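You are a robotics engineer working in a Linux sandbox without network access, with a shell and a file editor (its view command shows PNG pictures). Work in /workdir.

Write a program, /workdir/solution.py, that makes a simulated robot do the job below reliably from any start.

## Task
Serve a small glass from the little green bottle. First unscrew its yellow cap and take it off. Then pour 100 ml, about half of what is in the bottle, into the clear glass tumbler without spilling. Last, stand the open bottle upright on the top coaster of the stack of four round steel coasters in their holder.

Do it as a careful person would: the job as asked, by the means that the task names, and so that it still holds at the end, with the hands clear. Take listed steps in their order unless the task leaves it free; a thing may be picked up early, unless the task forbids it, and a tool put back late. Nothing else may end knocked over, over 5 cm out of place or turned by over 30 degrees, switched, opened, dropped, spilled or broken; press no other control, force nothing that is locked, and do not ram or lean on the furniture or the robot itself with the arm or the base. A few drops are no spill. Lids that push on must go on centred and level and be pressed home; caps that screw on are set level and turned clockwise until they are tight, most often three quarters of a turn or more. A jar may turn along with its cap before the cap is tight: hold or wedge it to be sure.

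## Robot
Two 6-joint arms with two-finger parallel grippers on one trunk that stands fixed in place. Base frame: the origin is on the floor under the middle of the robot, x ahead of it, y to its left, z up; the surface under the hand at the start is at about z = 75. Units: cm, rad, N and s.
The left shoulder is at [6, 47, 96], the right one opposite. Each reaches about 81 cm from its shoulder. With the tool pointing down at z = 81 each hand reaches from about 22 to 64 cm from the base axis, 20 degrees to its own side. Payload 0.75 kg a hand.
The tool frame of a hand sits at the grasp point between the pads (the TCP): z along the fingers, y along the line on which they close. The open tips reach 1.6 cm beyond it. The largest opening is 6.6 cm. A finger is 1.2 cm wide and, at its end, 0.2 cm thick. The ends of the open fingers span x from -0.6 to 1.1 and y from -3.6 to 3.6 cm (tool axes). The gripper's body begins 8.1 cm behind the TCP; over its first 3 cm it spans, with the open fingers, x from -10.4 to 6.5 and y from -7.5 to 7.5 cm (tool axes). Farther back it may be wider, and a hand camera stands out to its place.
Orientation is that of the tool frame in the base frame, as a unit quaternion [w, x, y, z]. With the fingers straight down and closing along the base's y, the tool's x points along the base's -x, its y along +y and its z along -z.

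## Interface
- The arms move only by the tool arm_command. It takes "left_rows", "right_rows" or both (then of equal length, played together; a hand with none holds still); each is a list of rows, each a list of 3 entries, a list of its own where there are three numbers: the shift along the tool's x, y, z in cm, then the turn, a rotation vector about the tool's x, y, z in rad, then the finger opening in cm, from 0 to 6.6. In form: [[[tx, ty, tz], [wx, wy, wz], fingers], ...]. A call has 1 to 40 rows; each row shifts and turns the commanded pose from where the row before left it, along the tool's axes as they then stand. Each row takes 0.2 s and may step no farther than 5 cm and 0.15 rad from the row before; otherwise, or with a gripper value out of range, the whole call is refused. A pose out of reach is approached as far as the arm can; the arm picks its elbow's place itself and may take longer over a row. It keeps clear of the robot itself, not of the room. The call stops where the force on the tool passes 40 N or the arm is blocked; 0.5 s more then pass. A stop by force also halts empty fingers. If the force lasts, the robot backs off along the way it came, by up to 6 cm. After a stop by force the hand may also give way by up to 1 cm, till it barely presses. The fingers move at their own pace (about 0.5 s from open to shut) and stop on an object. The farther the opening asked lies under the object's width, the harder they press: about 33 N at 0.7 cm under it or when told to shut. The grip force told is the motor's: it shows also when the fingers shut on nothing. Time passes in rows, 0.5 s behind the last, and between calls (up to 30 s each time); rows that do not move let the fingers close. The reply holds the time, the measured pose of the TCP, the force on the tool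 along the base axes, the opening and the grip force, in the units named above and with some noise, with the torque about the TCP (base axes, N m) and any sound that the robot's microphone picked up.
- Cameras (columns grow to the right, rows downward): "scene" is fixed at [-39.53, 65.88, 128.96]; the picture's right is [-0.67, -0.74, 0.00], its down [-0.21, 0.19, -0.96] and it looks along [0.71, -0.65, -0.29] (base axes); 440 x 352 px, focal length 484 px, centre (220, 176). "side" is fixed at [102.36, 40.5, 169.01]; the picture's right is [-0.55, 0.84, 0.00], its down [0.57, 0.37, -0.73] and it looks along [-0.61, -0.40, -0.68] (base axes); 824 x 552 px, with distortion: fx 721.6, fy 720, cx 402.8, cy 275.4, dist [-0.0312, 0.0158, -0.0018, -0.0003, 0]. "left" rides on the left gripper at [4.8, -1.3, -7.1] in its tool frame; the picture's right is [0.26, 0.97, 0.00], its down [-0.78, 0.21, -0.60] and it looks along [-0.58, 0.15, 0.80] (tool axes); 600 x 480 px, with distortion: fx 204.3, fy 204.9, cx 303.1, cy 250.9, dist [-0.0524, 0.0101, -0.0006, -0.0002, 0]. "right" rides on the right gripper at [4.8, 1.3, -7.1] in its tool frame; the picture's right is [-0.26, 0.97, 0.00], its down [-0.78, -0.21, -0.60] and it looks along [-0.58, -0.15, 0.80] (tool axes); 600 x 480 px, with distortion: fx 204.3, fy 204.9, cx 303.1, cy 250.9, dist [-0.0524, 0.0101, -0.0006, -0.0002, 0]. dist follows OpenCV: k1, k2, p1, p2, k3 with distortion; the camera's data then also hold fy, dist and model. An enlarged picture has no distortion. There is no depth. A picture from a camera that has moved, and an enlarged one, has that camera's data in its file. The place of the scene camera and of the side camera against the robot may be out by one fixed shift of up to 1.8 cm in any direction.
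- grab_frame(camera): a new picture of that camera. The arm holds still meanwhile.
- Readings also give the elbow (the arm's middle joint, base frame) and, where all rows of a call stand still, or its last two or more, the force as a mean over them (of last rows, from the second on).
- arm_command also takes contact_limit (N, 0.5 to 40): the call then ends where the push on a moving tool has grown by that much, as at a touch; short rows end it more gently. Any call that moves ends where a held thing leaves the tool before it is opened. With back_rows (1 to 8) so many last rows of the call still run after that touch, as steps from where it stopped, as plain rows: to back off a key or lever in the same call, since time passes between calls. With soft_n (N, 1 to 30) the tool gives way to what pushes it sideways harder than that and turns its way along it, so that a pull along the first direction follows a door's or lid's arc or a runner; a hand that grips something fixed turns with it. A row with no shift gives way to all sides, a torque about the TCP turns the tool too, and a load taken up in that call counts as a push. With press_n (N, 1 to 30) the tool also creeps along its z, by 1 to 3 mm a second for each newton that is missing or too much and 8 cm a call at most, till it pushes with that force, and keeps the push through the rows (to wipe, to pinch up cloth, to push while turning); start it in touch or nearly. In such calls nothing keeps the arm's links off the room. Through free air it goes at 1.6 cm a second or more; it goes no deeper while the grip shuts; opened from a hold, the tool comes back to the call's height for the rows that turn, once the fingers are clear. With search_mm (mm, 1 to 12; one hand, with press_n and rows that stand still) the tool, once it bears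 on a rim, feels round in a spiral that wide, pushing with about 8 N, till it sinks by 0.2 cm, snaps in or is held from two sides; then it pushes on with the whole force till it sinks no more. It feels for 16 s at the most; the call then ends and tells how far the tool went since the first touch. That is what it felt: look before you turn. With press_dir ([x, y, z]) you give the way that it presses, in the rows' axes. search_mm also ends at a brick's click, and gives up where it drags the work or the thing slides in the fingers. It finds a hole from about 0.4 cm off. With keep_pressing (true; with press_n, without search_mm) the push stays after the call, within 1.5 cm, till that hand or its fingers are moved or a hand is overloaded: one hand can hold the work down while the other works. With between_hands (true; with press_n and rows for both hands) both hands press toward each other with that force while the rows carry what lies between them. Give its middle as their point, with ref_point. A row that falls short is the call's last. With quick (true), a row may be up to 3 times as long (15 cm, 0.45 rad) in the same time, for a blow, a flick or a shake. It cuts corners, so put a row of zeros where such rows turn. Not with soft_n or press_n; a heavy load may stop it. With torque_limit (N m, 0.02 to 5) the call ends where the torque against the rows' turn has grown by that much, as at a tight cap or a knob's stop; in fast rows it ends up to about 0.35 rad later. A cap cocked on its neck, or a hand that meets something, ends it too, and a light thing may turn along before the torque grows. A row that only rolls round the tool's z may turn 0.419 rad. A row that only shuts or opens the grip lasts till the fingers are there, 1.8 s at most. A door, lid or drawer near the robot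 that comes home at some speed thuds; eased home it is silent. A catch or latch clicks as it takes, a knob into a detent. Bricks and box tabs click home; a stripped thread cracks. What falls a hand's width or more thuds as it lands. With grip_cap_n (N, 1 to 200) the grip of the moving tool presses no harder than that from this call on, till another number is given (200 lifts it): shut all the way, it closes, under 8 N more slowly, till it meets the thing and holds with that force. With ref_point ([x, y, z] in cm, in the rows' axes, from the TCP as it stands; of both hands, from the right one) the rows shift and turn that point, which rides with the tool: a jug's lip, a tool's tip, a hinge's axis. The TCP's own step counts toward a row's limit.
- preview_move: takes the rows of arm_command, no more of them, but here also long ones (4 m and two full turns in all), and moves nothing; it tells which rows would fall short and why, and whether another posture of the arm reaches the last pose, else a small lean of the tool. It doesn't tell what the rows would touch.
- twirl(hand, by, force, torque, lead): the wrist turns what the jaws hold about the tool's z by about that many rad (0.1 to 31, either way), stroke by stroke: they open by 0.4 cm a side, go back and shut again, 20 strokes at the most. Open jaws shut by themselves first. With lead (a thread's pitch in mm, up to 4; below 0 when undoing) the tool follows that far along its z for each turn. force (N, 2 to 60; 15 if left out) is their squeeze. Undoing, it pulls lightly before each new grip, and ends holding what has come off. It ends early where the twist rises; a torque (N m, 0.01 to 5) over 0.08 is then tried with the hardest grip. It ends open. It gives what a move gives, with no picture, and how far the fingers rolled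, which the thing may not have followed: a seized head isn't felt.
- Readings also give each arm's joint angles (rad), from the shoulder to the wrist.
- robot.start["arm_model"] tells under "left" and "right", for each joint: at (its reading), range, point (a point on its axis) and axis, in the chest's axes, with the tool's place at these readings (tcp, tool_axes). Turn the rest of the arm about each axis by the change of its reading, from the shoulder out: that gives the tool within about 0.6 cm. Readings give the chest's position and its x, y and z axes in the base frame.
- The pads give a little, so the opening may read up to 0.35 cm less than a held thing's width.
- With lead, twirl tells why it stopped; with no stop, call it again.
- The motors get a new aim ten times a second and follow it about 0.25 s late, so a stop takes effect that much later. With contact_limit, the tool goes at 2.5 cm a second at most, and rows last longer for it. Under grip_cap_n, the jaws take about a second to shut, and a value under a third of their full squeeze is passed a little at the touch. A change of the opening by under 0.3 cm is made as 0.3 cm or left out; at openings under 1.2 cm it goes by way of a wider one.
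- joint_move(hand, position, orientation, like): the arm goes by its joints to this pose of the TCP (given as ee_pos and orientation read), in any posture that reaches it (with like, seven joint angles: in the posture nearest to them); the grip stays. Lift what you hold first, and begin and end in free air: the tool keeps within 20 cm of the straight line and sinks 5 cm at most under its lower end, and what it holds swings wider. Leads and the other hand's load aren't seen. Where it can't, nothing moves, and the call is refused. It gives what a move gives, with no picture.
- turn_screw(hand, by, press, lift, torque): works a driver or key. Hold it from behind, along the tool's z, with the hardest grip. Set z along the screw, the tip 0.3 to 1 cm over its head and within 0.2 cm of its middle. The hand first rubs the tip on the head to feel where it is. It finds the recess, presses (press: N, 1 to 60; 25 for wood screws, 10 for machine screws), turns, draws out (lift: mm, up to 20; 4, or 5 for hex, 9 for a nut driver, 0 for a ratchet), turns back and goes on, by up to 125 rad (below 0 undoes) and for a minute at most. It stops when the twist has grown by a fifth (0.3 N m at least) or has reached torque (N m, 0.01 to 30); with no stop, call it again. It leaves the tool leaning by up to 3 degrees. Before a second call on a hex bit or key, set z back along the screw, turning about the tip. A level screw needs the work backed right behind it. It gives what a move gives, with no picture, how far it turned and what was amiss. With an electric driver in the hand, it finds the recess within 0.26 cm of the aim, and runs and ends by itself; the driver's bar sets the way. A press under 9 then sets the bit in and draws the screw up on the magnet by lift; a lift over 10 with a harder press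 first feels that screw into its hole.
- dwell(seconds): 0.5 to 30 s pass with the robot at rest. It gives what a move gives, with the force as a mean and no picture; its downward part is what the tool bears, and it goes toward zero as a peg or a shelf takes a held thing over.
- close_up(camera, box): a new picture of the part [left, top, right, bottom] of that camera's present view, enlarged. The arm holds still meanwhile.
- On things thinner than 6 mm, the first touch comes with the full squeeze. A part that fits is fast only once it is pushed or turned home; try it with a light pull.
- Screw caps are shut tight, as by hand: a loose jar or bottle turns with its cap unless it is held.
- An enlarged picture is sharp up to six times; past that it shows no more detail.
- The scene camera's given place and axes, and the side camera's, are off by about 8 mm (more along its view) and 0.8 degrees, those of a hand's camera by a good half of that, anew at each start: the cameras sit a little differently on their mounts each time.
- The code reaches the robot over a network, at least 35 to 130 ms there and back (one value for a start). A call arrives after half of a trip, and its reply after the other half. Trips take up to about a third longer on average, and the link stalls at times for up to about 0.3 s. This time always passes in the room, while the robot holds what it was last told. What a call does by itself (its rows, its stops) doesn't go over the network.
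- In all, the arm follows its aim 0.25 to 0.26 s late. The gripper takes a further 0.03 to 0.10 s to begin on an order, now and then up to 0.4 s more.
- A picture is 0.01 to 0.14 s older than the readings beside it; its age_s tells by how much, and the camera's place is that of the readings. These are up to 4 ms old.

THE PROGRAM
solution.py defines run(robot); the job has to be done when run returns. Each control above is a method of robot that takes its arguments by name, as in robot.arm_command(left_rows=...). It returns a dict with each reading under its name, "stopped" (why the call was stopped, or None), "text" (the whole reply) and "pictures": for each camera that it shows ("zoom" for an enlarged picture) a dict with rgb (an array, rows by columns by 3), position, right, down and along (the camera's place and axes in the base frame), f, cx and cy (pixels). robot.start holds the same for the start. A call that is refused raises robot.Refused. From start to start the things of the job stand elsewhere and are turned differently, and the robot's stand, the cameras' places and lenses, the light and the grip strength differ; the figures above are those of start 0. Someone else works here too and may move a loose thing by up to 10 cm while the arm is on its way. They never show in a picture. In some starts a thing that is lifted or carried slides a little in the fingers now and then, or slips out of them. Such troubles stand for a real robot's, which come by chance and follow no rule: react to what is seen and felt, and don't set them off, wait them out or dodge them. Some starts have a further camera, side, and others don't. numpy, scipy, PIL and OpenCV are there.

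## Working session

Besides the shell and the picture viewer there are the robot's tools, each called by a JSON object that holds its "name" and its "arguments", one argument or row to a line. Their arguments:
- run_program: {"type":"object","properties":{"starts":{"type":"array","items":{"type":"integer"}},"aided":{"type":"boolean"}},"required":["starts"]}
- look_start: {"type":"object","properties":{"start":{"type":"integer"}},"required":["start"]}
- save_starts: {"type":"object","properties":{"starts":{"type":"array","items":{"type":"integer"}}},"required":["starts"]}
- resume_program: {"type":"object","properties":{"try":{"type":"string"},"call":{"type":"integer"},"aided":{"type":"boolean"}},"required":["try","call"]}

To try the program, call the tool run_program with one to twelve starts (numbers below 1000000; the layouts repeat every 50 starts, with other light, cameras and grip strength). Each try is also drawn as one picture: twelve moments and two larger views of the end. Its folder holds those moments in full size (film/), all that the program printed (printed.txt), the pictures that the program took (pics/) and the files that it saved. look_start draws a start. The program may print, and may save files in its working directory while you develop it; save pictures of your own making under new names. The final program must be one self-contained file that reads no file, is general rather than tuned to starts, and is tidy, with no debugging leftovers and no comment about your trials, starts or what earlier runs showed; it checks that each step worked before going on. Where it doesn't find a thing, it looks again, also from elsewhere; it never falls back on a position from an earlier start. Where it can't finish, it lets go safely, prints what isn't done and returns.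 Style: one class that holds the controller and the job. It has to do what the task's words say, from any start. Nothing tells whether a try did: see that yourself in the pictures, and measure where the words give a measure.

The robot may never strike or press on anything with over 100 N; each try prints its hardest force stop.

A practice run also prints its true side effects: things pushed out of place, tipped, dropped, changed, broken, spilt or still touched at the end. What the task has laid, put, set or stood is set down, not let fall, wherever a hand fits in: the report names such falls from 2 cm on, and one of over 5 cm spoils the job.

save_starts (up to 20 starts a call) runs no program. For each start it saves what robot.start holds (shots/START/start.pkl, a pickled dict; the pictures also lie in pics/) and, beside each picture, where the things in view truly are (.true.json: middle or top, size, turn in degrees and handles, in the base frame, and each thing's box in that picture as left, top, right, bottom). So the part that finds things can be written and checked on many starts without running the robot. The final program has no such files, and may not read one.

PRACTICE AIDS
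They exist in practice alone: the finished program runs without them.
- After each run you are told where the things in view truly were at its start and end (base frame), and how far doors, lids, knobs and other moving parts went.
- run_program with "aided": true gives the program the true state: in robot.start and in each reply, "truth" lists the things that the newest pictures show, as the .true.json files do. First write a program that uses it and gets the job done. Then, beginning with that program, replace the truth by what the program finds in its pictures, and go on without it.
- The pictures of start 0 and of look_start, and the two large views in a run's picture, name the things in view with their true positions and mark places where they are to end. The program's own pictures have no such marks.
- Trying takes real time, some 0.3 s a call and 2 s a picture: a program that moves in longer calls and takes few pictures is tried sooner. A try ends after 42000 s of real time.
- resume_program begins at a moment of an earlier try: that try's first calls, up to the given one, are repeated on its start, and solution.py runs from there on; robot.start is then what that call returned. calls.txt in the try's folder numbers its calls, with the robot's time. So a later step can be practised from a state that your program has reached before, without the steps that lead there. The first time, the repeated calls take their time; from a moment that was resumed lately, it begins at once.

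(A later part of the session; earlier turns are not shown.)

{"name": "run_program", "arguments": {
  "starts": [7,8,10,14,16,24],
  "aided": true
}}

```text
start 7: the program ran to its end; ended at 205 s after 153 calls; force stops 0; side effects: none; picture: runs/020_start7/film.png
truly, at the start (base frame, cm): smoothie bottle middle [34.1, -9.3, 82.4], turned 49.0 degrees; tumbler middle [48.6, -2.0, 79.6], turned -132.0 degrees; steel coaster middle [46.0, 14.0, 77.7], turned -90.0 degrees; lid middle [34.1, -9.3, 89.4], turned 49.0 degrees; steel coaster middle [46.0, 14.0, 77.0], turned -90.0 degrees; paper tissue middle [27.3, 37.5, 87.3], its own corners [[26.3, 39.9, 81.0], [28.1, 34.9, 81.0], [28.4, 34.6, 93.5], [26.4, 40.6, 93.5]], 5% lying open; steel coaster middle [46.0, 14.0, 76.3], turned -90.0 degrees; steel coaster middle [46.0, 14.0, 75.6], turned -90.0 degrees; coaster holder middle [46.0, 14.0, 76.8], turned -90.0 degrees; tissue box middle [27.2, 37.5, 81.4], turned -70.0 degrees
truly, at the end (base frame, cm): smoothie bottle middle [46.1, 13.9, 85.5], turned 90.0 degrees; tumbler middle [48.6, -2.0, 79.6], turned -132.0 degrees; steel coaster middle [46.0, 13.9, 77.7], turned -90.0 degrees; lid middle [35.1, -3.1, 75.7], turned -52.0 degrees; paper tissue middle [27.3, 37.5, 87.3], its own corners [[26.3, 39.9, 81.0], [28.1, 34.9, 81.0], [28.4, 34.6, 93.5], [26.4, 40.6, 93.5]], 5% lying open; steel coaster middle [46.0, 14.0, 77.0], turned -90.0 degrees; steel coaster middle [46.0, 14.0, 76.3], turned -90.0 degrees; steel coaster middle [46.0, 14.0, 75.6], turned -90.0 degrees; coaster holder middle [46.0, 14.0, 76.8], turned -90.0 degrees; tissue box middle [27.2, 37.5, 81.4], turned -70.0 degrees; marble paperweight middle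 [63.5, 9.0, 78.6], turned -80.0 degrees; potted ivy middle [37.0, 58.2, 84.1], turned -90.0 degrees
truly, parts that move: near keyboard accent key slides from 0 (shut) to 4 (open) mm: -0 at the start, -0 to -0 on the way, -0 at the end; near keyboard escape key slides from 0 (shut) to 4 (open) mm: -0 at the start, -0 to -0 on the way, -0 at the end; near keyboard tab key slides from 0 (shut) to 4 (open) mm: -0 at the start, -0 to -0 on the way, -0 at the end; near keyboard ctrl key slides from 0 (shut) to 4 (open) mm: -0 at the start, -0 to -0 on the way, -0 at the end; near keyboard caps key slides from 0 (shut) to 4 (open) mm: -0 at the start, -0 to -0 on the way, -0 at the end; near keyboard shift key slides from 0 (shut) to 4 (open) mm: -0 at the start, -0 to -0 on the way, -0 at the end; near keyboard fn key slides from 0 (shut) to 4 (open) mm: -0 at the start, -0 to -0 on the way, -0 at the end; desk lamp arm turns from 0 (shut) to 60 (open) degrees: -0 at the start, -0 to -0 on the way, -0 at the end
Mishap: the bottle has slid in the fingers
About 100 ml are in the tumbler.
Done: unscrewing the cap
Done: pouring 100 ml
Done: standing the bottle on the coasters

start 8: the program ran to its end; ended at 223 s after 163 calls; force stops 0; side effects: none; picture: runs/020_start8/film.png
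truly, at the start (base frame, cm): smoothie bottle middle [47.6, -3.8, 82.4], turned -130.0 degrees; tumbler middle [58.9, -1.6, 79.6], turned 49.0 degrees; steel coaster middle [46.0, 14.0, 77.7], turned -90.0 degrees; lid middle [47.6, -3.8, 89.4], turned -130.0 degrees; paper tissue middle [27.3, 37.5, 87.3], its own corners [[26.3, 39.9, 81.0], [28.1, 34.9, 81.0], [28.4, 34.6, 93.5], [26.4, 40.6, 93.5]], 5% lying open; steel coaster middle [46.0, 14.0, 77.0], turned -90.0 degrees; steel coaster middle [46.0, 14.0, 76.3], turned -90.0 degrees; steel coaster middle [46.0, 14.0, 75.6], turned -90.0 degrees; coaster holder middle [46.0, 14.0, 76.8], turned -90.0 degrees; tissue box middle [27.2, 37.5, 81.4], turned -70.0 degrees; marble paperweight middle [68.0, 16.0, 78.6], turned -80.0 degrees
truly, at the end (base frame, cm): smoothie bottle middle [46.3, 14.2, 85.5], turned -83.0 degrees; tumbler middle [58.9, -1.6, 79.6], turned 49.0 degrees; steel coaster middle [46.1, 14.0, 77.7], turned -90.0 degrees; lid middle [39.5, 6.8, 75.7], turned -173.0 degrees; steel coaster middle [46.1, 14.0, 77.0], turned -90.0 degrees; paper tissue middle [27.3, 37.5, 87.3], its own corners [[26.3, 39.9, 81.0], [28.1, 34.9, 81.0], [28.4, 34.6, 93.5], [26.4, 40.6, 93.5]], 5% lying open; steel coaster middle [46.0, 14.0, 76.3], turned -90.0 degrees; steel coaster middle [46.0, 14.0, 75.6], turned -90.0 degrees; coaster holder middle [46.0, 14.0, 76.8], turned -90.0 degrees; tissue box middle [27.2, 37.5, 81.4], turned -70.0 degrees; marble paperweight middle [68.0, 16.0, 78.6], turned -80.0 degrees; potted ivy middle [37.0, 58.2, 84.1], turned -90.0 degrees
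truly, parts that move: desk lamp arm turns from 0 (shut) to 60 (open) degrees: -0 at the start, -0 to -0 on the way, -0 at the end; wooden lamp tag turns from -8 (shut) to 68 (open) degrees: -0 at the start, -0 to -0 on the way, -0 at the end; near keyboard ctrl key slides from 0 (shut) to 4 (open) mm: -0 at the start, -0 to -0 on the way, -0 at the end; near keyboard caps key slides from 0 (shut) to 4 (open) mm: -0 at the start, -0 to -0 on the way, -0 at the end; near keyboard accent key slides from 0 (shut) to 4 (open) mm: -0 at the start, -0 to -0 on the way, -0 at the end; near keyboard tab key slides from 0 (shut) to 4 (open) mm: -0 at the start, -0 to -0 on the way, -0 at the end; near keyboard escape key slides from 0 (shut) to 4 (open) mm: -0 at the start, -0 to -0 on the way, -0 at the end; near keyboard shift key slides from 0 (shut) to 4 (open) mm: -0 at the start, -0 to -0 on the way, -0 at the end
About 100 ml are in the tumbler.
Done: unscrewing the cap
Done: pouring 100 ml
Done: standing the bottle on the coasters

start 10: the program ran to its end; ended at 187 s after 152 calls; force stops 1, the hardest at 40 N; side effects: none; picture: runs/020_start10/film.png
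truly, at the start (base frame, cm): smoothie bottle middle [48.3, -0.4, 82.4], turned -79.0 degrees; tumbler middle [43.8, -9.5, 79.6], turned -2.0 degrees; steel coaster middle [46.0, 14.0, 77.7], turned -90.0 degrees; lid middle [48.3, -0.4, 89.4], turned -79.0 degrees; paper tissue middle [27.3, 37.5, 87.3], its own corners [[26.3, 39.9, 81.0], [28.1, 34.9, 81.0], [28.4, 34.6, 93.5], [26.4, 40.6, 93.5]], 5% lying open; steel coaster middle [46.0, 14.0, 77.0], turned -90.0 degrees; steel coaster middle [46.0, 14.0, 76.3], turned -90.0 degrees; steel coaster middle [46.0, 14.0, 75.6], turned -90.0 degrees; coaster holder middle [46.0, 14.0, 76.8], turned -90.0 degrees; tissue box middle [27.2, 37.5, 81.4], turned -70.0 degrees
truly, at the end (base frame, cm): smoothie bottle middle [46.3, 13.6, 85.5], turned -60.0 degrees; tumbler middle [43.8, -9.5, 79.6], turned -2.0 degrees; steel coaster middle [46.1, 13.9, 77.7], turned -91.0 degrees; lid middle [32.4, -1.9, 75.7], turned -180.0 degrees; paper tissue middle [27.3, 37.5, 87.3], its own corners [[26.3, 39.9, 81.0], [28.1, 34.9, 81.0], [28.4, 34.6, 93.5], [26.4, 40.6, 93.5]], 5% lying open; steel coaster middle [46.1, 13.9, 77.0], turned -91.0 degrees; steel coaster middle [46.1, 14.0, 76.3], turned -90.0 degrees; steel coaster middle [46.0, 14.0, 75.6], turned -90.0 degrees; coaster holder middle [46.0, 14.0, 76.8], turned -90.0 degrees; tissue box middle [27.2, 37.5, 81.4], turned -70.0 degrees; marble paperweight middle [63.5, 20.6, 78.6], turned -80.0 degrees; potted ivy middle [37.0, 58.2, 84.1], turned -90.0 degrees
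truly, parts that move: near keyboard escape key slides from 0 (shut) to 4 (open) mm: -0 at the start, -0 to -0 on the way, -0 at the end; near keyboard accent key slides from 0 (shut) to 4 (open) mm: -0 at the start, -0 to -0 on the way, -0 at the end; near keyboard tab key slides from 0 (shut) to 4 (open) mm: -0 at the start, -0 to -0 on the way, -0 at the end; near keyboard caps key slides from 0 (shut) to 4 (open) mm: -0 at the start, -0 to -0 on the way, -0 at the end; near keyboard ctrl key slides from 0 (shut) to 4 (open) mm: -0 at the start, -0 to -0 on the way, -0 at the end; near keyboard shift key slides from 0 (shut) to 4 (open) mm: -0 at the start, -0 to -0 on the way, -0 at the end; near keyboard one key slides from 0 (shut) to 4 (open) mm: -0 at the start, -0 to -0 on the way, -0 at the end; near keyboard fn key slides from 0 (shut) to 4 (open) mm: -0 at the start, -0 to -0 on the way, -0 at the end
About 100 ml are in the tumbler.
Done: unscrewing the cap
Done: pouring 100 ml
Done: standing the bottle on the coasters

start 14: the program ran to its end; ended at 190 s after 144 calls; force stops 0; side effects: smoothie bottle is still touched; picture: runs/020_start14/film.png
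truly, at the start (base frame, cm): smoothie bottle middle [34.4, 1.9, 82.4], turned 150.0 degrees; tumbler middle [50.6, -3.0, 79.6], turned 167.0 degrees; steel coaster middle [46.0, 19.0, 77.7], turned -90.0 degrees; lid middle [34.4, 1.9, 89.4], turned 150.0 degrees; steel coaster middle [46.0, 19.0, 77.0], turned -90.0 degrees; steel coaster middle [46.0, 19.0, 76.3], turned -90.0 degrees; steel coaster middle [46.0, 19.0, 75.6], turned -90.0 degrees; coaster holder middle [46.0, 19.0, 76.8], turned -90.0 degrees; paper tissue middle [27.3, 42.5, 87.3], its own corners [[26.3, 44.9, 81.0], [28.1, 39.9, 81.0], [28.4, 39.6, 93.5], [26.4, 45.6, 93.5]], 5% lying open; tissue box middle [27.2, 42.5, 81.4], turned -70.0 degrees; marble paperweight middle [63.5, 29.2, 78.6], turned -80.0 degrees
truly, at the end (base frame, cm): smoothie bottle middle [46.0, 18.6, 85.4], turned 178.0 degrees; tumbler middle [50.6, -3.0, 79.6], turned 167.0 degrees; steel coaster middle [46.0, 18.9, 77.6], turned -90.0 degrees; steel coaster middle [46.0, 18.9, 77.0], turned -90.0 degrees; steel coaster middle [46.0, 19.0, 76.3], turned -90.0 degrees; steel coaster middle [46.0, 19.0, 75.6], turned -90.0 degrees; coaster holder middle [46.0, 19.0, 76.8], turned -90.0 degrees; lid middle [39.5, 6.1, 75.7], turned -63.0 degrees; marble paperweight middle [63.5, 29.2, 78.6], turned -80.0 degrees; near keyboard escape key middle [75.9, 18.6, 77.2], slid to -0.0 (shut 0.0, open 0.4); paper tissue middle [27.3, 42.5, 87.3], its own corners [[26.3, 44.9, 81.0], [28.1, 39.9, 81.0], [28.4, 39.6, 93.5], [26.4, 45.6, 93.5]], 5% lying open; near keyboard accent key middle [75.9, 16.1, 77.1], slid to -0.0 (shut 0.0, open 0.4); tissue box middle [27.2, 42.5, 81.4], turned -70.0 degrees; near keyboard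 tab key middle [76.4, 14.2, 77.0], slid to -0.0 (shut 0.0, open 0.4); near keyboard caps key middle [76.7, 12.4, 77.0], slid to -0.0 (shut 0.0, open 0.4); near keyboard one key middle [77.8, 16.2, 77.1], slid to -0.0 (shut 0.0, open 0.4)
truly, parts that move: near keyboard ctrl key slides from 0 (shut) to 4 (open) mm: -0 at the start, -0 to -0 on the way, -0 at the end; near keyboard caps key slides from 0 (shut) to 4 (open) mm: -0 at the start, -0 to -0 on the way, -0 at the end; near keyboard shift key slides from 0 (shut) to 4 (open) mm: -0 at the start, -0 to -0 on the way, -0 at the end; near keyboard tab key slides from 0 (shut) to 4 (open) mm: -0 at the start, -0 to -0 on the way, -0 at the end; near keyboard accent key slides from 0 (shut) to 4 (open) mm: -0 at the start, -0 to -0 on the way, -0 at the end; near keyboard escape key slides from 0 (shut) to 4 (open) mm: -0 at the start, -0 to -0 on the way, -0 at the end; near keyboard function one key slides from 0 (shut) to 4 (open) mm: -0 at the start, -0 to -0 on the way, -0 at the end; near keyboard fn key slides from 0 (shut) to 4 (open) mm: -0 at the start, -0 to -0 on the way, -0 at the end
CRASH

start 16: the program ran to its end; ended at 304 s after 231 calls; force stops 0; side effects: none; picture: runs/020_start16/film.png
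truly, at the start (base frame, cm): smoothie bottle middle [36.8, 5.6, 82.4], turned -85.0 degrees; tumbler middle [48.4, 3.2, 79.6], turned -33.0 degrees; steel coaster middle [46.0, 19.0, 77.7], turned -90.0 degrees; lid middle [36.8, 5.6, 89.4], turned -85.0 degrees; paper tissue middle [27.3, 42.5, 87.3], its own corners [[26.3, 44.9, 81.0], [28.1, 39.9, 81.0], [28.5, 39.6, 93.5], [26.4, 45.6, 93.5]], 5% lying open; tissue box middle [27.2, 42.5, 81.4], turned -70.0 degrees; steel coaster middle [46.0, 19.0, 77.0], turned -90.0 degrees; steel coaster middle [46.0, 19.0, 76.3], turned -90.0 degrees; steel coaster middle [46.0, 19.0, 75.6], turned -90.0 degrees; coaster holder middle [46.0, 19.0, 76.8], turned -90.0 degrees
truly, at the end (base frame, cm): smoothie bottle middle [46.0, 18.8, 85.5], turned -56.0 degrees; tumbler middle [48.4, 3.2, 79.6], turned -33.0 degrees; steel coaster middle [46.1, 18.9, 77.7], turned -90.0 degrees; lid middle [36.8, 7.8, 75.7], turned -40.0 degrees; steel coaster middle [46.1, 18.9, 77.0], turned -90.0 degrees; steel coaster middle [46.0, 19.0, 76.3], turned -90.0 degrees; steel coaster middle [46.0, 19.0, 75.6], turned -90.0 degrees; coaster holder middle [46.0, 19.0, 76.8], turned -90.0 degrees; paper tissue middle [27.3, 42.5, 87.3], its own corners [[26.3, 44.9, 81.0], [28.1, 39.9, 81.0], [28.5, 39.6, 93.5], [26.4, 45.6, 93.5]], 5% lying open; marble paperweight middle [63.5, 17.3, 78.6], turned -80.0 degrees; tissue box middle [27.2, 42.5, 81.4], turned -70.0 degrees; near keyboard escape key middle [75.9, 6.7, 77.2], slid to -0.0 (shut 0.0, open 0.4); near keyboard caps key middle [76.7, 0.4, 77.0], slid to -0.0 (shut 0.0, open 0.4); near keyboard ctrl key middle [76.3, -3.4, 76.9], slid to -0.0 (shut 0.0, open 0.4); near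 keyboard shift key middle [77.2, -1.5, 76.9], slid to -0.0 (shut 0.0, open 0.4); near keyboard function one key middle [78.1, 6.8, 77.2], slid to -0.0 (shut 0.0, open 0.4)
truly, parts that move: desk lamp arm turns from 0 (shut) to 60 (open) degrees: -0 at the start, -0 to -0 on the way, -0 at the end; wooden lamp tag turns from -8 (shut) to 68 (open) degrees: -0 at the start, -0 to -0 on the way, -0 at the end; near keyboard ctrl key slides from 0 (shut) to 4 (open) mm: -0 at the start, -0 to -0 on the way, -0 at the end; near keyboard accent key slides from 0 (shut) to 4 (open) mm: -0 at the start, -0 to -0 on the way, -0 at the end; near keyboard escape key slides from 0 (shut) to 4 (open) mm: -0 at the start, -0 to -0 on the way, -0 at the end; near keyboard tab key slides from 0 (shut) to 4 (open) mm: -0 at the start, -0 to -0 on the way, -0 at the end; near keyboard caps key slides from 0 (shut) to 4 (open) mm: -0 at the start, -0 to -0 on the way, -0 at the end; near keyboard function one key slides from 0 (shut) to 4 (open) mm: -0 at the start, -0 to -0 on the way, -0 at the end
Mishap: the bottle has slid in the fingers
Mishap: the bottle has slid in the fingers
About 100 ml are in the tumbler.
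Done: unscrewing the cap
Done: pouring 100 ml
Done: standing the bottle on the coasters

start 24: the program ran to its end; ended at 189 s after 149 calls; force stops 0; side effects: none; picture: runs/020_start24/film.png
truly, at the start (base frame, cm): smoothie bottle middle [45.8, 8.2, 82.4], turned -137.0 degrees; tumbler middle [53.0, -5.4, 79.6], turned 59.0 degrees; steel coaster middle [46.0, 19.0, 77.7], turned -90.0 degrees; lid middle [45.8, 8.2, 89.4], turned -137.0 degrees; paper tissue middle [27.3, 42.5, 87.3], its own corners [[26.3, 44.9, 81.0], [28.1, 39.9, 81.0], [28.4, 39.6, 93.5], [26.4, 45.6, 93.5]], 5% lying open; steel coaster middle [46.0, 19.0, 77.0], turned -90.0 degrees; steel coaster middle [46.0, 19.0, 76.3], turned -90.0 degrees; tissue box middle [27.2, 42.5, 81.4], turned -70.0 degrees; steel coaster middle [46.0, 19.0, 75.6], turned -90.0 degrees; coaster holder middle [46.0, 19.0, 76.8], turned -90.0 degrees
truly, at the end (base frame, cm): smoothie bottle middle [46.0, 18.9, 85.5], turned -130.0 degrees; tumbler middle [53.0, -5.4, 79.6], turned 59.0 degrees; steel coaster middle [46.0, 19.1, 77.7], turned -90.0 degrees; lid middle [36.5, -4.0, 75.7], turned 23.0 degrees; steel coaster middle [46.0, 19.1, 77.0], turned -90.0 degrees; steel coaster middle [46.0, 19.0, 76.3], turned -90.0 degrees; steel coaster middle [46.0, 19.0, 75.6], turned -90.0 degrees; coaster holder middle [46.0, 19.0, 76.8], turned -90.0 degrees; paper tissue middle [27.3, 42.5, 87.3], its own corners [[26.3, 44.9, 81.0], [28.1, 39.9, 81.0], [28.4, 39.6, 93.5], [26.4, 45.6, 93.5]], 5% lying open; tissue box middle [27.2, 42.5, 81.4], turned -70.0 degrees; marble paperweight middle [63.5, 27.1, 78.6], turned -80.0 degrees; near keyboard ctrl key middle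 [76.3, 6.4, 76.9], slid to -0.0 (shut 0.0, open 0.4); near keyboard caps key middle [76.7, 10.3, 77.0], slid to -0.0 (shut 0.0, open 0.4); near keyboard accent key middle [75.9, 14.0, 77.1], slid to -0.0 (shut 0.0, open 0.4); near keyboard tab key middle [76.4, 12.1, 77.0], slid to -0.0 (shut 0.0, open 0.4); near keyboard shift key middle [77.2, 8.4, 76.9], slid to -0.0 (shut 0.0, open 0.4)
truly, parts that move: desk lamp arm turns from 0 (shut) to 60 (open) degrees: -0 at the start, -0 to -0 on the way, -0 at the end; wooden lamp tag turns from -8 (shut) to 68 (open) degrees: -0 at the start, -0 to -0 on the way, -0 at the end; near keyboard escape key slides from 0 (shut) to 4 (open) mm: -0 at the start, -0 to -0 on the way, -0 at the end; near keyboard accent key slides from 0 (shut) to 4 (open) mm: -0 at the start, -0 to -0 on the way, -0 at the end; near keyboard tab key slides from 0 (shut) to 4 (open) mm: -0 at the start, -0 to -0 on the way, -0 at the end; near keyboard caps key slides from 0 (shut) to 4 (open) mm: -0 at the start, -0 to -0 on the way, -0 at the end; near keyboard ctrl key slides from 0 (shut) to 4 (open) mm: -0 at the start, -0 to -0 on the way, -0 at the end; near keyboard shift key slides from 0 (shut) to 4 (open) mm: -0 at the start, -0 to -0 on the way, -0 at the end
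About 100 ml are in the tumbler.
Done: unscrewing the cap
Done: pouring 100 ml
Done: standing the bottle on the coasters
```

```bash
cd /workdir; ls; wc -l src/*; tail -40 runs/020_start14/notes.txt
```

```text
__pycache__
base.py
dev.py
exp.py
exp1.py
exp2.py
exp3.py
exp4.py
exp5.py
exp_damp.py
exp_spill.py
exp_wet.py
mk.sh
mont.py
pics
pics.py
runs
shots
solution.py
src
src_ctx4
src_ctx5
start0
t_d.py
t_f.py
t_f2.py
t_g.py
t_g2.py
t_h.py
t_k.py
t_l.py
t_m.py
t_m2.py
t_mm.py
t_n.py
t_p.py
t_plan.py
t_q.py
t_s.py
t_x.py
tab.py
v
vt.py
  129 src/00_head.py
  216 src/10_vision.py
   41 src/15_arm.py
  166 src/20_core.py
  466 src/30_job.py
    4 src/80_run.py
   80 src/90_dev.py
 1102 total
[178.2 w412 p52]  grip h7.37 [-0.98 -0.01 -0.22]  5.06
[178.2 w412 p52] CARRY  L [46.53 20.32 89.73] [ 0.62  2.1  -0.51 -1.    0.21] helper [ 27.8  -19.1  108.72] B[45.6, 19.3, 90.3] tilt 2
[181.7 w419 p53]  see r coasters q0.55 e[-1.28  0.51 -0.46] a4.2
[181.7 w419 p53] WATCH  L [46.49 20.34 89.63] [ 0.62  2.1  -0.51 -1.    0.21] helper [39.98  4.37 97.44] B[45.5, 19.3, 90.2] tilt 2
[181.7 w420 p54]  cmp coasters q0.57 dplace [ 2.14  0.6  -0.67] daxis 0.6 tilt 1.6 mid [-0.37  0.23 15.1 ] true (array([-0.5,  0.3, 15.2]), 2)
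[183.4 w424 p55]  cmp coasters q0.61 dplace [-0.   -0.01 -0.  ] daxis 0.3 tilt 0.2 mid [-0.03 -0.14 12.84] true (array([-0.1,  0. , 12.9]), 1)
[184.6 w426 p56]  cmp coasters q0.57 dplace [-0.05 -0.18  0.12] daxis 0.7 tilt 0.9 mid [ 0.12  0.25 11.81] true (array([ 0. ,  0.2, 12. ]), 2)
[189.5 w436 p56]  lower left [46.81 19.79 86.  ] [47.01 19.72 84.85] [3.9, 0.7, 11.2]
[189.5 w437 p57] Traceback (most recent call last):
  File "solution.py", line 1093, in f
    r = getattr(Job, n)(self, *a, **k); self.say(n.upper(), r if isinstance(r, bool) else '', self.holder[0].upper(), self.position(self.holder), self.joints(self.holder)[1:], 'helper', self.position(self.helper), self.bottle()); return r
  File "solution.py", line 958, in stand_on_coasters
    axis = self.compare("coasters", stack)
  File "solution.py", line 1062, in compare
    self.say(' cmp', name, f'q{LAST[0].quality:.2f}', 'dplace', self.places[name] - before[0], f'daxis {np.degrees(angle(before[1], a)):.1f} tilt {np.degrees(angle(a, UP)):.1f}', 'mid', p - 0.2 * a - self.places[name],
                               ^^^^^^^^^^^^^^^
AttributeError: 'NoneType' object has no attribute 'quality'

[189.5 w437 p57] Traceback (most recent call last):
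  File "solution.py", line 1106, in run
    try: c.run()
         ~~~~~^^
  File "solution.py", line 1001, in run
    step()
    ~~~~^^
  File "solution.py", line 1077, in work
    try: super().work()
         ~~~~~~~~~~~~^^
  File "solution.py", line 979, in work
    self.stand_on_coasters()
    ~~~~~~~~~~~~~~~~~~~~~~^^
  File "solution.py", line 1093, in f
    r = getattr(Job, n)(self, *a, **k); self.say(n.upper(), r if isinstance(r, bool) else '', self.holder[0].upper(), self.position(self.holder), self.joints(self.holder)[1:], 'helper', self.position(self.helper), self.bottle()); return r
  File "solution.py", line 958, in stand_on_coasters
    axis = self.compare("coasters", stack)
  File "solution.py", line 1062, in compare
    self.say(' cmp', name, f'q{LAST[0].quality:.2f}', 'dplace', self.places[name] - before[0], f'daxis {np.degrees(angle(before[1], a)):.1f} tilt {np.degrees(angle(a, UP)):.1f}', 'mid', p - 0.2 * a - self.places[name],
                               ^^^^^^^^^^^^^^^
AttributeError: 'NoneType' object has no attribute 'quality'
```

```bash
cd /workdir; cat src/00_head.py src/10_vision.py
```

```text
"""Uncaps the green bottle, pours 100 ml into the tumbler and stands the bottle on the coasters.

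One hand, the holder, grips the bottle from the side. The other, the helper, unscrews the cap and
then serves as the eye. The hands' true angles are several degrees from their readings, so every
fine move rests on shapes fitted to the hand cameras' pictures. Units: cm, rad, s, ml.
"""
from itertools import groupby, product
from types import SimpleNamespace as Record

import cv2
import numpy as np
from scipy.spatial.transform import Rotation

deg = np.radians
UP = np.array([0.0, 0.0, 1.0])
TABLE_Z = 75.0
WORK_AREA = ((20.0, 74.0), (-27.0, 33.0))
WORK_MIDDLE = np.append(np.mean(WORK_AREA, axis=1), TABLE_Z + 5)
SERVING_ML, SHORTFALL_ML = 100.0, 5.0
ATTEMPTS = 6

SIDE = {"left": 1, "right": -1}
OTHER = {"left": "right", "right": "left"}
JOINTS = [0, 1, 3, 4, 5, 6]
FRICTION = deg([0.12, 0.85, 0.4, 0.3, 0.3, 0.3])  # how far a moving joint trails its aim, 50 cm out
OPEN = 6.6
GRIP_HEIGHT, GRIP_PITCH = 7.6, deg(12)  # of the holder on the bottle
LOOSE_HEIGHT = 9.1  # from here up the fingers are on the bottle's shoulder
DRY_TILT, MOST_TILT = deg(45), deg(100)
CARRY_LIFT = 2.2  # from this low, a bottle that slides stays upright between the fingers
CAP_HEIGHT, CAP_ROLL = 15.3, 2.85  # of the helper on the cap
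TOP_DOWN_REACH, POUR_REACH = 53.0, 70.0
LIFT_REACH = 66.0  # farther out, the shoulder can lower the bottle but not raise it
STAND_X, STAND_Z = 15.5, 83.3  # the front edge of the robot's own stand
CLUTTER_Y, CLUTTER_Z = 30.0, 88.0  # the left of the desk is kept clear of, up to this height
ELBOW_ROOM = {"bottle": 12, "tumbler": 12, "coasters": 10, "cap": 7}

# For the left hand; the right one's are mirrored.
LOOKOUTS = [(28, 19, 108), (45, 26, 109), (36, 15, 112), (48, 29, 102)]
# The helper's view of a thing: its elevation, and its azimuths counted from the holder's arm.
WATCH_FROM = {"tumbler": (25, [47, 57, 67, 37]), "coasters": (33, [78, 93, 63, 48])}
LEAST_QUALITY = 0.38

# In the tool frame: the outlines of the open fingers and of their cut-outs as the right camera sees
# them, and points on the outside of a hand.
FINGER_EDGES = [[(-1.4, 3.57, -3.1), (-0.12, 3.26, 1.6), (0.91, 3.26, 1.6), (1.72, 4.24, -1.6)],
                [(-0.79, 3.66, -4.0), (0.41, 3.35, -0.4), (1.2, 3.64, -4.0)],
                [(-1.26, -3.41, -3.1), (-0.1, -3.32, 1.6), (0.9, -3.32, 1.6), (1.66, -4.38, -1.6)],
                [(-0.68, -3.54, -4.0), (0.39, -3.36, -0.4), (1.24, -3.48, -4.0)]]
HAND = np.array([(x, side * y, z) for side in (-1, 1) for x, y, z in [
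    (0.4, 3.6, 1.6), (1.6, 4.5, -1), (2.3, 5.6, -4), (3, 5.6, -7), (3.5, 7.5, -8.1), (3.5, 7.5, -11),
    (3.5, 4, -10), (-3.5, 7.5, -8.1), (6.5, 2.5, -7), (6.5, 2.5, -10), (6.5, 0, -8.5),
    (-10.4, 2.2, -8.1), (-7, 2.2, -8.1), (3, 3, -15), (3, 3, -20)]])

# Shapes of revolution. profile: (height, radius, colour of the stretch above), circles: further
# edges as (height, radius, thickness).
BODY = [(0.0, 2.25, "green"), (0.25, 2.55, "green"), (0.7, 2.72, "green"), (1.45, 2.83, None),
        (8.45, 2.83, "green"), (9.1, 2.74, "green"), (10.0, 2.52, "green"), (11.0, 2.16, "green"),
        (11.8, 1.83, "clear"), (12.4, 1.7, "clear"), (12.9, 1.72, "clear"), (13.05, 2.02, "yellow")]
LABEL = [(1.45, 2.83, 0), (8.45, 2.83, 0)]
CAPPED = Record(profile=BODY + [(14.88, 2.02, "yellow"), (15.13, 1.8, "yellow")],
                circles=LABEL, opaque=True)
UNCAPPED = Record(profile=BODY + [(13.45, 2.02, "clear"), (13.5, 1.75, None), (14.8, 1.72, None)],
                  circles=LABEL, opaque=True)
TUMBLER = Record(profile=[(0.0, 3.55, "clear"), (0.6, 3.58, None), (9.1, 3.96, "clear")],
                 circles=[(9.07, 3.84, 0.11), (1.2, 3.3, 0)], opaque=False)
COASTERS = Record(profile=[(0.0, 4.55, None), (0.3, 4.55, "clear"), (0.31, 4.04, None), (3.1, 4.04, "clear")],
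                  circles=[(3.1, 4.04, 0), (3.1, 3.44, 0)], opaque=True)
CAP = Record(profile=[(0.0, 2.05, "yellow"), (1.5, 2.05, "yellow")])
GLASS_FLOOR, GLASS_RIM = 1.2, 9.1
GLASS_RADII = (3.25, 3.65)  # inside, at the floor and at the rim
COLOUR_STEP = {"green": (0.0, 1.0, 0.5), "yellow": (0.2, 0.3, 0.9), None: (0.0, 0.0, 0.0)}


def unit(v):
    v = np.asarray(v, float)
    return v / np.maximum(np.linalg.norm(v, axis=-1, keepdims=True), 1e-9)


def at_height(point, z):
    return np.array([point[0], point[1], z], float)


def mirrored(hand, point):
    return np.multiply(point, [1.0, SIDE[hand], 1.0])


def heading(v):
    return np.arctan2(v[1], v[0])


def along(yaw):
    return np.array([np.cos(yaw), np.sin(yaw), 0.0])


def angle(a, b):
    return np.arccos(np.clip(unit(a) @ unit(b), -1, 1))


def rot(vector):
    return Rotation.from_rotvec(np.asarray(vector, float)).as_matrix()


def rotvec(matrix):
    return Rotation.from_matrix(matrix).as_rotvec()


def turn_onto(a, b):
    """The least rotation that takes direction a to direction b."""
    return rot(unit(np.cross(a, b)) * angle(a, b))


def distance(a, b):
    """Distance over the table, heights aside."""
    return np.linalg.norm(np.subtract(a, b)[..., :2], axis=-1)


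def tool_frame(yaw, pitch, roll=0.0):
    """Tool axes with the fingers pointing along yaw and pitched down; unrolled, the camera is underneath."""
    z = along(yaw) * np.cos(pitch) - UP * np.sin(pitch)
    y = along(yaw + np.pi / 2)
    return np.column_stack([np.cross(y, z), y, z]) @ rot(UP * roll)


def facing(look, turn=0.0):
    """Tool axes that put a direction in the free part of the camera's view, under the fingers."""
    return tool_frame(heading(look) + turn, deg(4) - np.arcsin(unit(look)[2]))


def project(pic, points):
    """Pixels of base-frame points in a picture."""
    d = np.asarray(points, float) - pic["position"]
    depth = np.maximum(d @ pic["along"], 0.5)
    x, y = d @ pic["right"] / depth, d @ pic["down"] / depth
    if "dist" in pic:
        k1, k2, p1, p2, k3 = pic["dist"]
        r = np.minimum(x * x + y * y, 5.0)
        gain = 1 + k1 * r + k2 * r ** 2 + k3 * r ** 3
        x, y = (x * gain + 2 * p1 * x * y + p2 * (r + 2 * x * x),
                y * gain + 2 * p2 * x * y + p1 * (r + 2 * y * y))
    return np.stack([pic["cx"] - 0.5 + pic["f"] * x, pic["cy"] - 0.5 + pic.get("fy", pic["f"]) * y], -1)


def in_picture(pic, pixels, margin=2):
    height, width = pic["rgb"].shape[:2]
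    return ((pixels > margin) & (pixels < np.array([width, height]) - 1 - margin)).all(-1)


def colours(pic):
    """Per pixel: brightness, green over red and green over blue, as logarithms."""
    if "colours" not in pic:
        r, g, b = cv2.split(np.log(cv2.GaussianBlur(pic["rgb"].astype(np.float32), (0, 0), 0.8) + 10))
        pic["colours"] = cv2.merge([(r + g + b) * 0.25, g - r, g - b])
    return pic["colours"]


def sample(image, pixels):
    pixels = pixels.astype(np.float32)
    return cv2.remap(image, pixels[..., 0], pixels[..., 1], cv2.INTER_LINEAR, borderMode=cv2.BORDER_REPLICATE)


def outline(shape, foot, axis, eye, spacing=0.3):
    """Points of the shape's visible edges, their outward normals and the colour step expected."""
    heights, radii = np.array([row[:2] for row in shape.profile]).T
    eye_z = (eye - foot) @ axis
    towards = eye - foot - eye_z * axis
    eye_r = np.linalg.norm(towards)
    basis = np.array([unit(towards), np.cross(axis, unit(towards)), axis])
    slopes = np.r_[-np.pi / 2, np.arctan2(-np.diff(radii), np.diff(heights)), np.pi / 2]
    parts = []

    def add(z, r, t, lean, colour, shift=0.0):
        z, r, t, lean = np.broadcast_arrays(z, r, t, lean)
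        normal = np.c_[np.cos(t) * np.cos(lean), np.sin(t) * np.cos(lean), np.sin(lean)]
        point = np.c_[r * np.cos(t), r * np.sin(t), z] + shift * normal
        parts.append(np.c_[point, normal, np.tile(COLOUR_STEP[colour], (len(t), 1))])

    def circle(z, r):
        t = np.linspace(-np.pi, np.pi, int(2 * np.pi * r / spacing), endpoint=False)
        return t, np.arctan((r - eye_r * np.cos(t)) / (eye_z - z + 1e-9))

    for k, (z, r, colour) in enumerate(shape.profile):
        if colour == "clear":
            continue
        t, lean = circle(z, r)
        on_corner = (lean > slopes[k]) & (lean < slopes[k + 1])
        add(z, r, t[on_corner], lean[on_corner], colour)
        if k + 1 < len(heights):
            steps = max(1, round((heights[k + 1] - z) / spacing))
            zs = z + (np.arange(steps) + 0.5) / steps * (heights[k + 1] - z)
            rs = np.interp(zs, heights, radii)
            cosine = (rs + np.tan(slopes[k + 1]) * (zs - eye_z)) / eye_r
            seen = np.abs(cosine) < 1
            for side in (-1, 1):
                add(zs[seen], rs[seen], side * np.arccos(cosine[seen]), slopes[k + 1], colour)
    for z, r, thickness in shape.circles:
        t, lean = circle(z, r)
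        for shift in {-thickness, thickness}:
            add(z, r, t, lean, None, shift)
    edges = np.vstack(parts)
    if shape.opaque:
        way = unit(np.array([eye_r, 0, eye_z]) - edges[:, :3])
        ray = edges[:, None, :3] + way[:, None] * np.linspace(0.3, 14, 50)[:, None]
        inside = np.hypot(ray[..., 0], ray[..., 1]) < np.interp(ray[..., 2], heights, radii, 0, 0) - 0.03
        edges = edges[~inside.any(1)]
    return foot + edges[:, :3] @ basis, edges[:, 3:6] @ basis, edges[:, 6:]


def edge_candidates(pic, points, normals, steps, reach):
    """For each point the clearest edges along its normal: offsets (cm) and strengths (0 to 1)."""
    pixels = project(pic, points)
    shifts = [project(pic, points + 0.05 * v) - pixels for v in (normals, np.cross(normals, unit(points - pic["position"])))]
    tangent = unit(shifts[1])
    across = (shifts[0] - tangent * (shifts[0] * tangent).sum(1, keepdims=True)) / 0.05
    per_cm = np.linalg.norm(across, axis=1)
    span = int(np.clip(reach * np.median(per_cm), 4, 70))
    line = pixels[:, None] + np.arange(-span, span + 1)[:, None] * unit(across)[:, None]
    values = np.mean([sample(colours(pic), line + k * tangent[:, None]) for k in (-4, -2, 0, 2, 4)], 0)
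    step = values[:, :-2] - values[:, 2:]
    coloured = steps.any(1)[:, None]
    strength = np.linalg.norm(step, axis=2) * np.where(coloured, 0.35, 1.0)
    strength += np.maximum(0, (step * steps[:, None]).sum(2))
    before, middle, after = strength[:, :-2], strength[:, 1:-1], strength[:, 2:]
    peak = (middle > before) & (middle >= after) & in_picture(pic, line[:, 2:-2])
    place = np.arange(2 - span, span - 1) + (after - before) / (2 * np.maximum(2 * middle - before - after, 1e-6))
    best = np.argsort(-middle * peak, axis=1)[:, :6]
    height = np.take_along_axis(middle * peak, best, 1) ** 2
    offsets = np.clip(np.take_along_axis(place, best, 1), -span, span) / per_cm[:, None]
    return offsets, height / (height + 0.1 ** 2), per_cm


def best_match(jacobian, offsets, strengths, coarse, fine, starts):
    """The parameters (unit normal a priori) that lay most points on edges, and the points' merits."""
    count = jacobian.shape[1]
    x = np.random.default_rng(0).normal(size=(starts, count))
    x[0] = 0
    widths = np.repeat(np.geomspace(coarse, fine, 7), 2)
    for width in widths:
        miss = offsets - (x @ jacobian.T)[..., None]
        merit = strengths * np.exp(-0.5 * (miss / width) ** 2)
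        weight = merit / (merit.sum(2, keepdims=True) + 0.4) / (3 * width) ** 2
        system = (jacobian.T * weight.sum(2)[:, None]) @ jacobian + np.eye(count)
        x += np.linalg.solve(system, ((weight * miss).sum(2) @ jacobian - x)[..., None])[..., 0]
    merit = (strengths * np.exp(-0.5 * ((offsets - (x @ jacobian.T)[..., None]) / fine) ** 2)).max(2)
    winner = np.argmax(merit.sum(1) - 0.5 * (x ** 2).sum(1))
    return x[winner], merit[winner]


def fit_shape(pic, shape, foot, axis, slack=0.7, lean=deg(5)):
    """Fits a shape's foot and axis to a picture, starting within about slack and lean of them."""
    half = shape.profile[-1][0] / 2
    middle, quality = foot + half * axis, 0.0
    for scale, starts in ((1.0, 80), (0.5, 30), (0.25, 1)):
        points, normals, steps = outline(shape, middle - half * axis, axis, pic["position"])
        seen = in_picture(pic, project(pic, points))
        if seen.mean() < 0.5:
            return Record(foot=foot, axis=axis, quality=0.0)
        points, normals, steps = points[seen], normals[seen], steps[seen]
        view = middle - pic["position"]
        deep = max(0.05 * np.linalg.norm(view), slack)
        shifts = scale * (slack * np.eye(3) + (deep - slack) * np.outer(unit(view), unit(view)))
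        turns = scale * lean * turn_onto(UP, axis)[:, :2]
        jacobian = np.c_[normals @ shifts, np.cross(points - middle, normals) @ turns]
        offsets, strengths, per_cm = edge_candidates(pic, points, normals, steps, scale * 2.5 * slack)
        fine = max(0.04, 0.8 / np.median(per_cm))
        x, merit = best_match(jacobian, offsets, strengths, max(fine, 0.4 * scale * slack), fine, starts)
        middle, axis = middle + shifts @ x[:3], rot(turns @ x[3:]) @ axis
        quality = merit.mean() * min(1.0, seen.mean() / 0.8)
    return Record(foot=middle - half * axis, axis=axis, quality=quality)


def likely_places(pic, shape, near=None, axis=UP, count=3):
    """Feet, on the table as a somewhat tilted camera sees it, where edges run like the shape's outline."""
    if "grain" not in pic:
        gx, gy = (cv2.Sobel(colours(pic), cv2.CV_32F, *order) / 4 for order in ((1, 0), (0, 1)))
        energy = (gx * gx + gy * gy).sum(2)
        grain = cv2.merge([(gx * gx - gy * gy).sum(2), (2 * gx * gy).sum(2)]) / (energy + 0.05 ** 2)[..., None]
        pic["grain"] = cv2.GaussianBlur(grain, (0, 0), pic["f"] / 160)
    area = WORK_AREA if near is None else [(v - 4, v + 4.1) for v in near[:2]]
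    found = []
    for x, y in product(np.arange(*area[0], 4), np.arange(*area[1], 4)):
        foot = np.array([x, y, TABLE_Z if near is None else near[2]])
        view = foot + axis * shape.profile[-1][0] / 2 - pic["position"]
        if not in_picture(pic, project(pic, pic["position"] + view), -0.1 * pic["f"]):
            continue
        points, normals, _ = outline(shape, foot, axis, pic["position"], 0.7)
        tangents = np.cross(normals, unit(points - pic["position"]))
        run = project(pic, points + 0.05 * tangents) - project(pic, points)
        turn = 2 * np.arctan2(run[:, 0], -run[:, 1])
        step, side = 0.01 * np.linalg.norm(view), unit(np.cross(view, UP))
        shifts = np.array(list(product(np.arange(-2.4, 2.5, step), step * np.arange(-12, 13))))
        shifts = shifts @ [side, np.cross(side, unit(view))]
        pixels = project(pic, points + shifts[:, None])
        agreement = (sample(pic["grain"], pixels) * np.c_[np.cos(turn), np.sin(turn)]).sum(2)
        score = (agreement * in_picture(pic, pixels)).mean(1)
        found.append((score.max(), foot + shifts[score.argmax()]))
    places = []
    for score, foot in sorted(found, key=lambda entry: -entry[0]):
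        if all(angle(foot - pic["position"], other - pic["position"]) > 0.05 for _, other in places):
            places.append((score, foot))
    return places[:count]


def find_shape(pics, shape, near=None, axis=UP):
    """The good fits of a shape in these pictures, the best first."""
    guesses = [(score, foot, pic) for pic in pics for score, foot in likely_places(pic, shape, near, axis)]
    guesses.sort(key=lambda guess: -guess[0])
    fits = [fit_shape(pic, shape, foot, axis, 0.8) for _, foot, pic in guesses[:8]]
    return sorted((fit for fit in fits if fit.quality > LEAST_QUALITY), key=lambda fit: -fit.quality)


def juice_volume(pic, glass):
    """Millilitres in the fitted tumbler, from the height up to which juice hides its far wall."""
    side = unit(np.cross(glass.axis, glass.foot - pic["position"]))
    turns = np.linspace(-1.0, 1.0, 31)
    outward = np.outer(np.cos(turns), np.cross(side, glass.axis)) + np.outer(np.sin(turns), side)
    heights = np.arange(GLASS_FLOOR, GLASS_RIM, 0.02)
    radii = np.interp(heights, (GLASS_FLOOR, GLASS_RIM), GLASS_RADII)
    wall = glass.foot + np.outer(heights, glass.axis) + outward[:, None] * radii[:, None]
    juice = sample(colours(pic), project(pic, wall))[..., 1:].sum(2) > 0.45
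    level = int(np.sort(np.cumsum(juice - 0.5, axis=1).argmax(1))[7:-7].mean())
    return 0.02 * np.pi * (radii[:level] ** 2).sum()


def fit_mount(pic, position, axes):
    """The camera's shift on its mount (tool axes) that lays the open fingers' edges on the picture's."""
    points, tangents = [], []
    side = np.sign((pic["position"] - position) @ axes[:, 1])
    for edge in FINGER_EDGES:
        corners = position + np.multiply(edge, [1, side, 1]) @ axes.T
        for a, b in zip(corners, corners[1:]):
            stretch = np.linspace(a, b, int(3 * np.linalg.norm(b - a)) + 7)[1:-1]
            points += list(stretch)
            tangents += [b - a] * len(stretch)
    points, shift = np.array(points), np.zeros(3)
    spread = np.eye(3) + np.outer(axes.T @ pic["along"], axes.T @ pic["along"])
    for slack, starts in ((0.45, 300), (0.1, 1)):
        moved = dict(pic, position=pic["position"] + axes @ shift)
        normals = unit(np.cross(tangents, points - moved["position"]))
        offsets, strengths, _ = edge_candidates(moved, points, normals, 0 * points, 3.5 * slack)
        x, merit = best_match(-slack * normals @ axes @ spread, offsets, strengths, 0.5 * slack, 0.04, starts)
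        shift += slack * spread @ x
    return shift, merit.mean()
```

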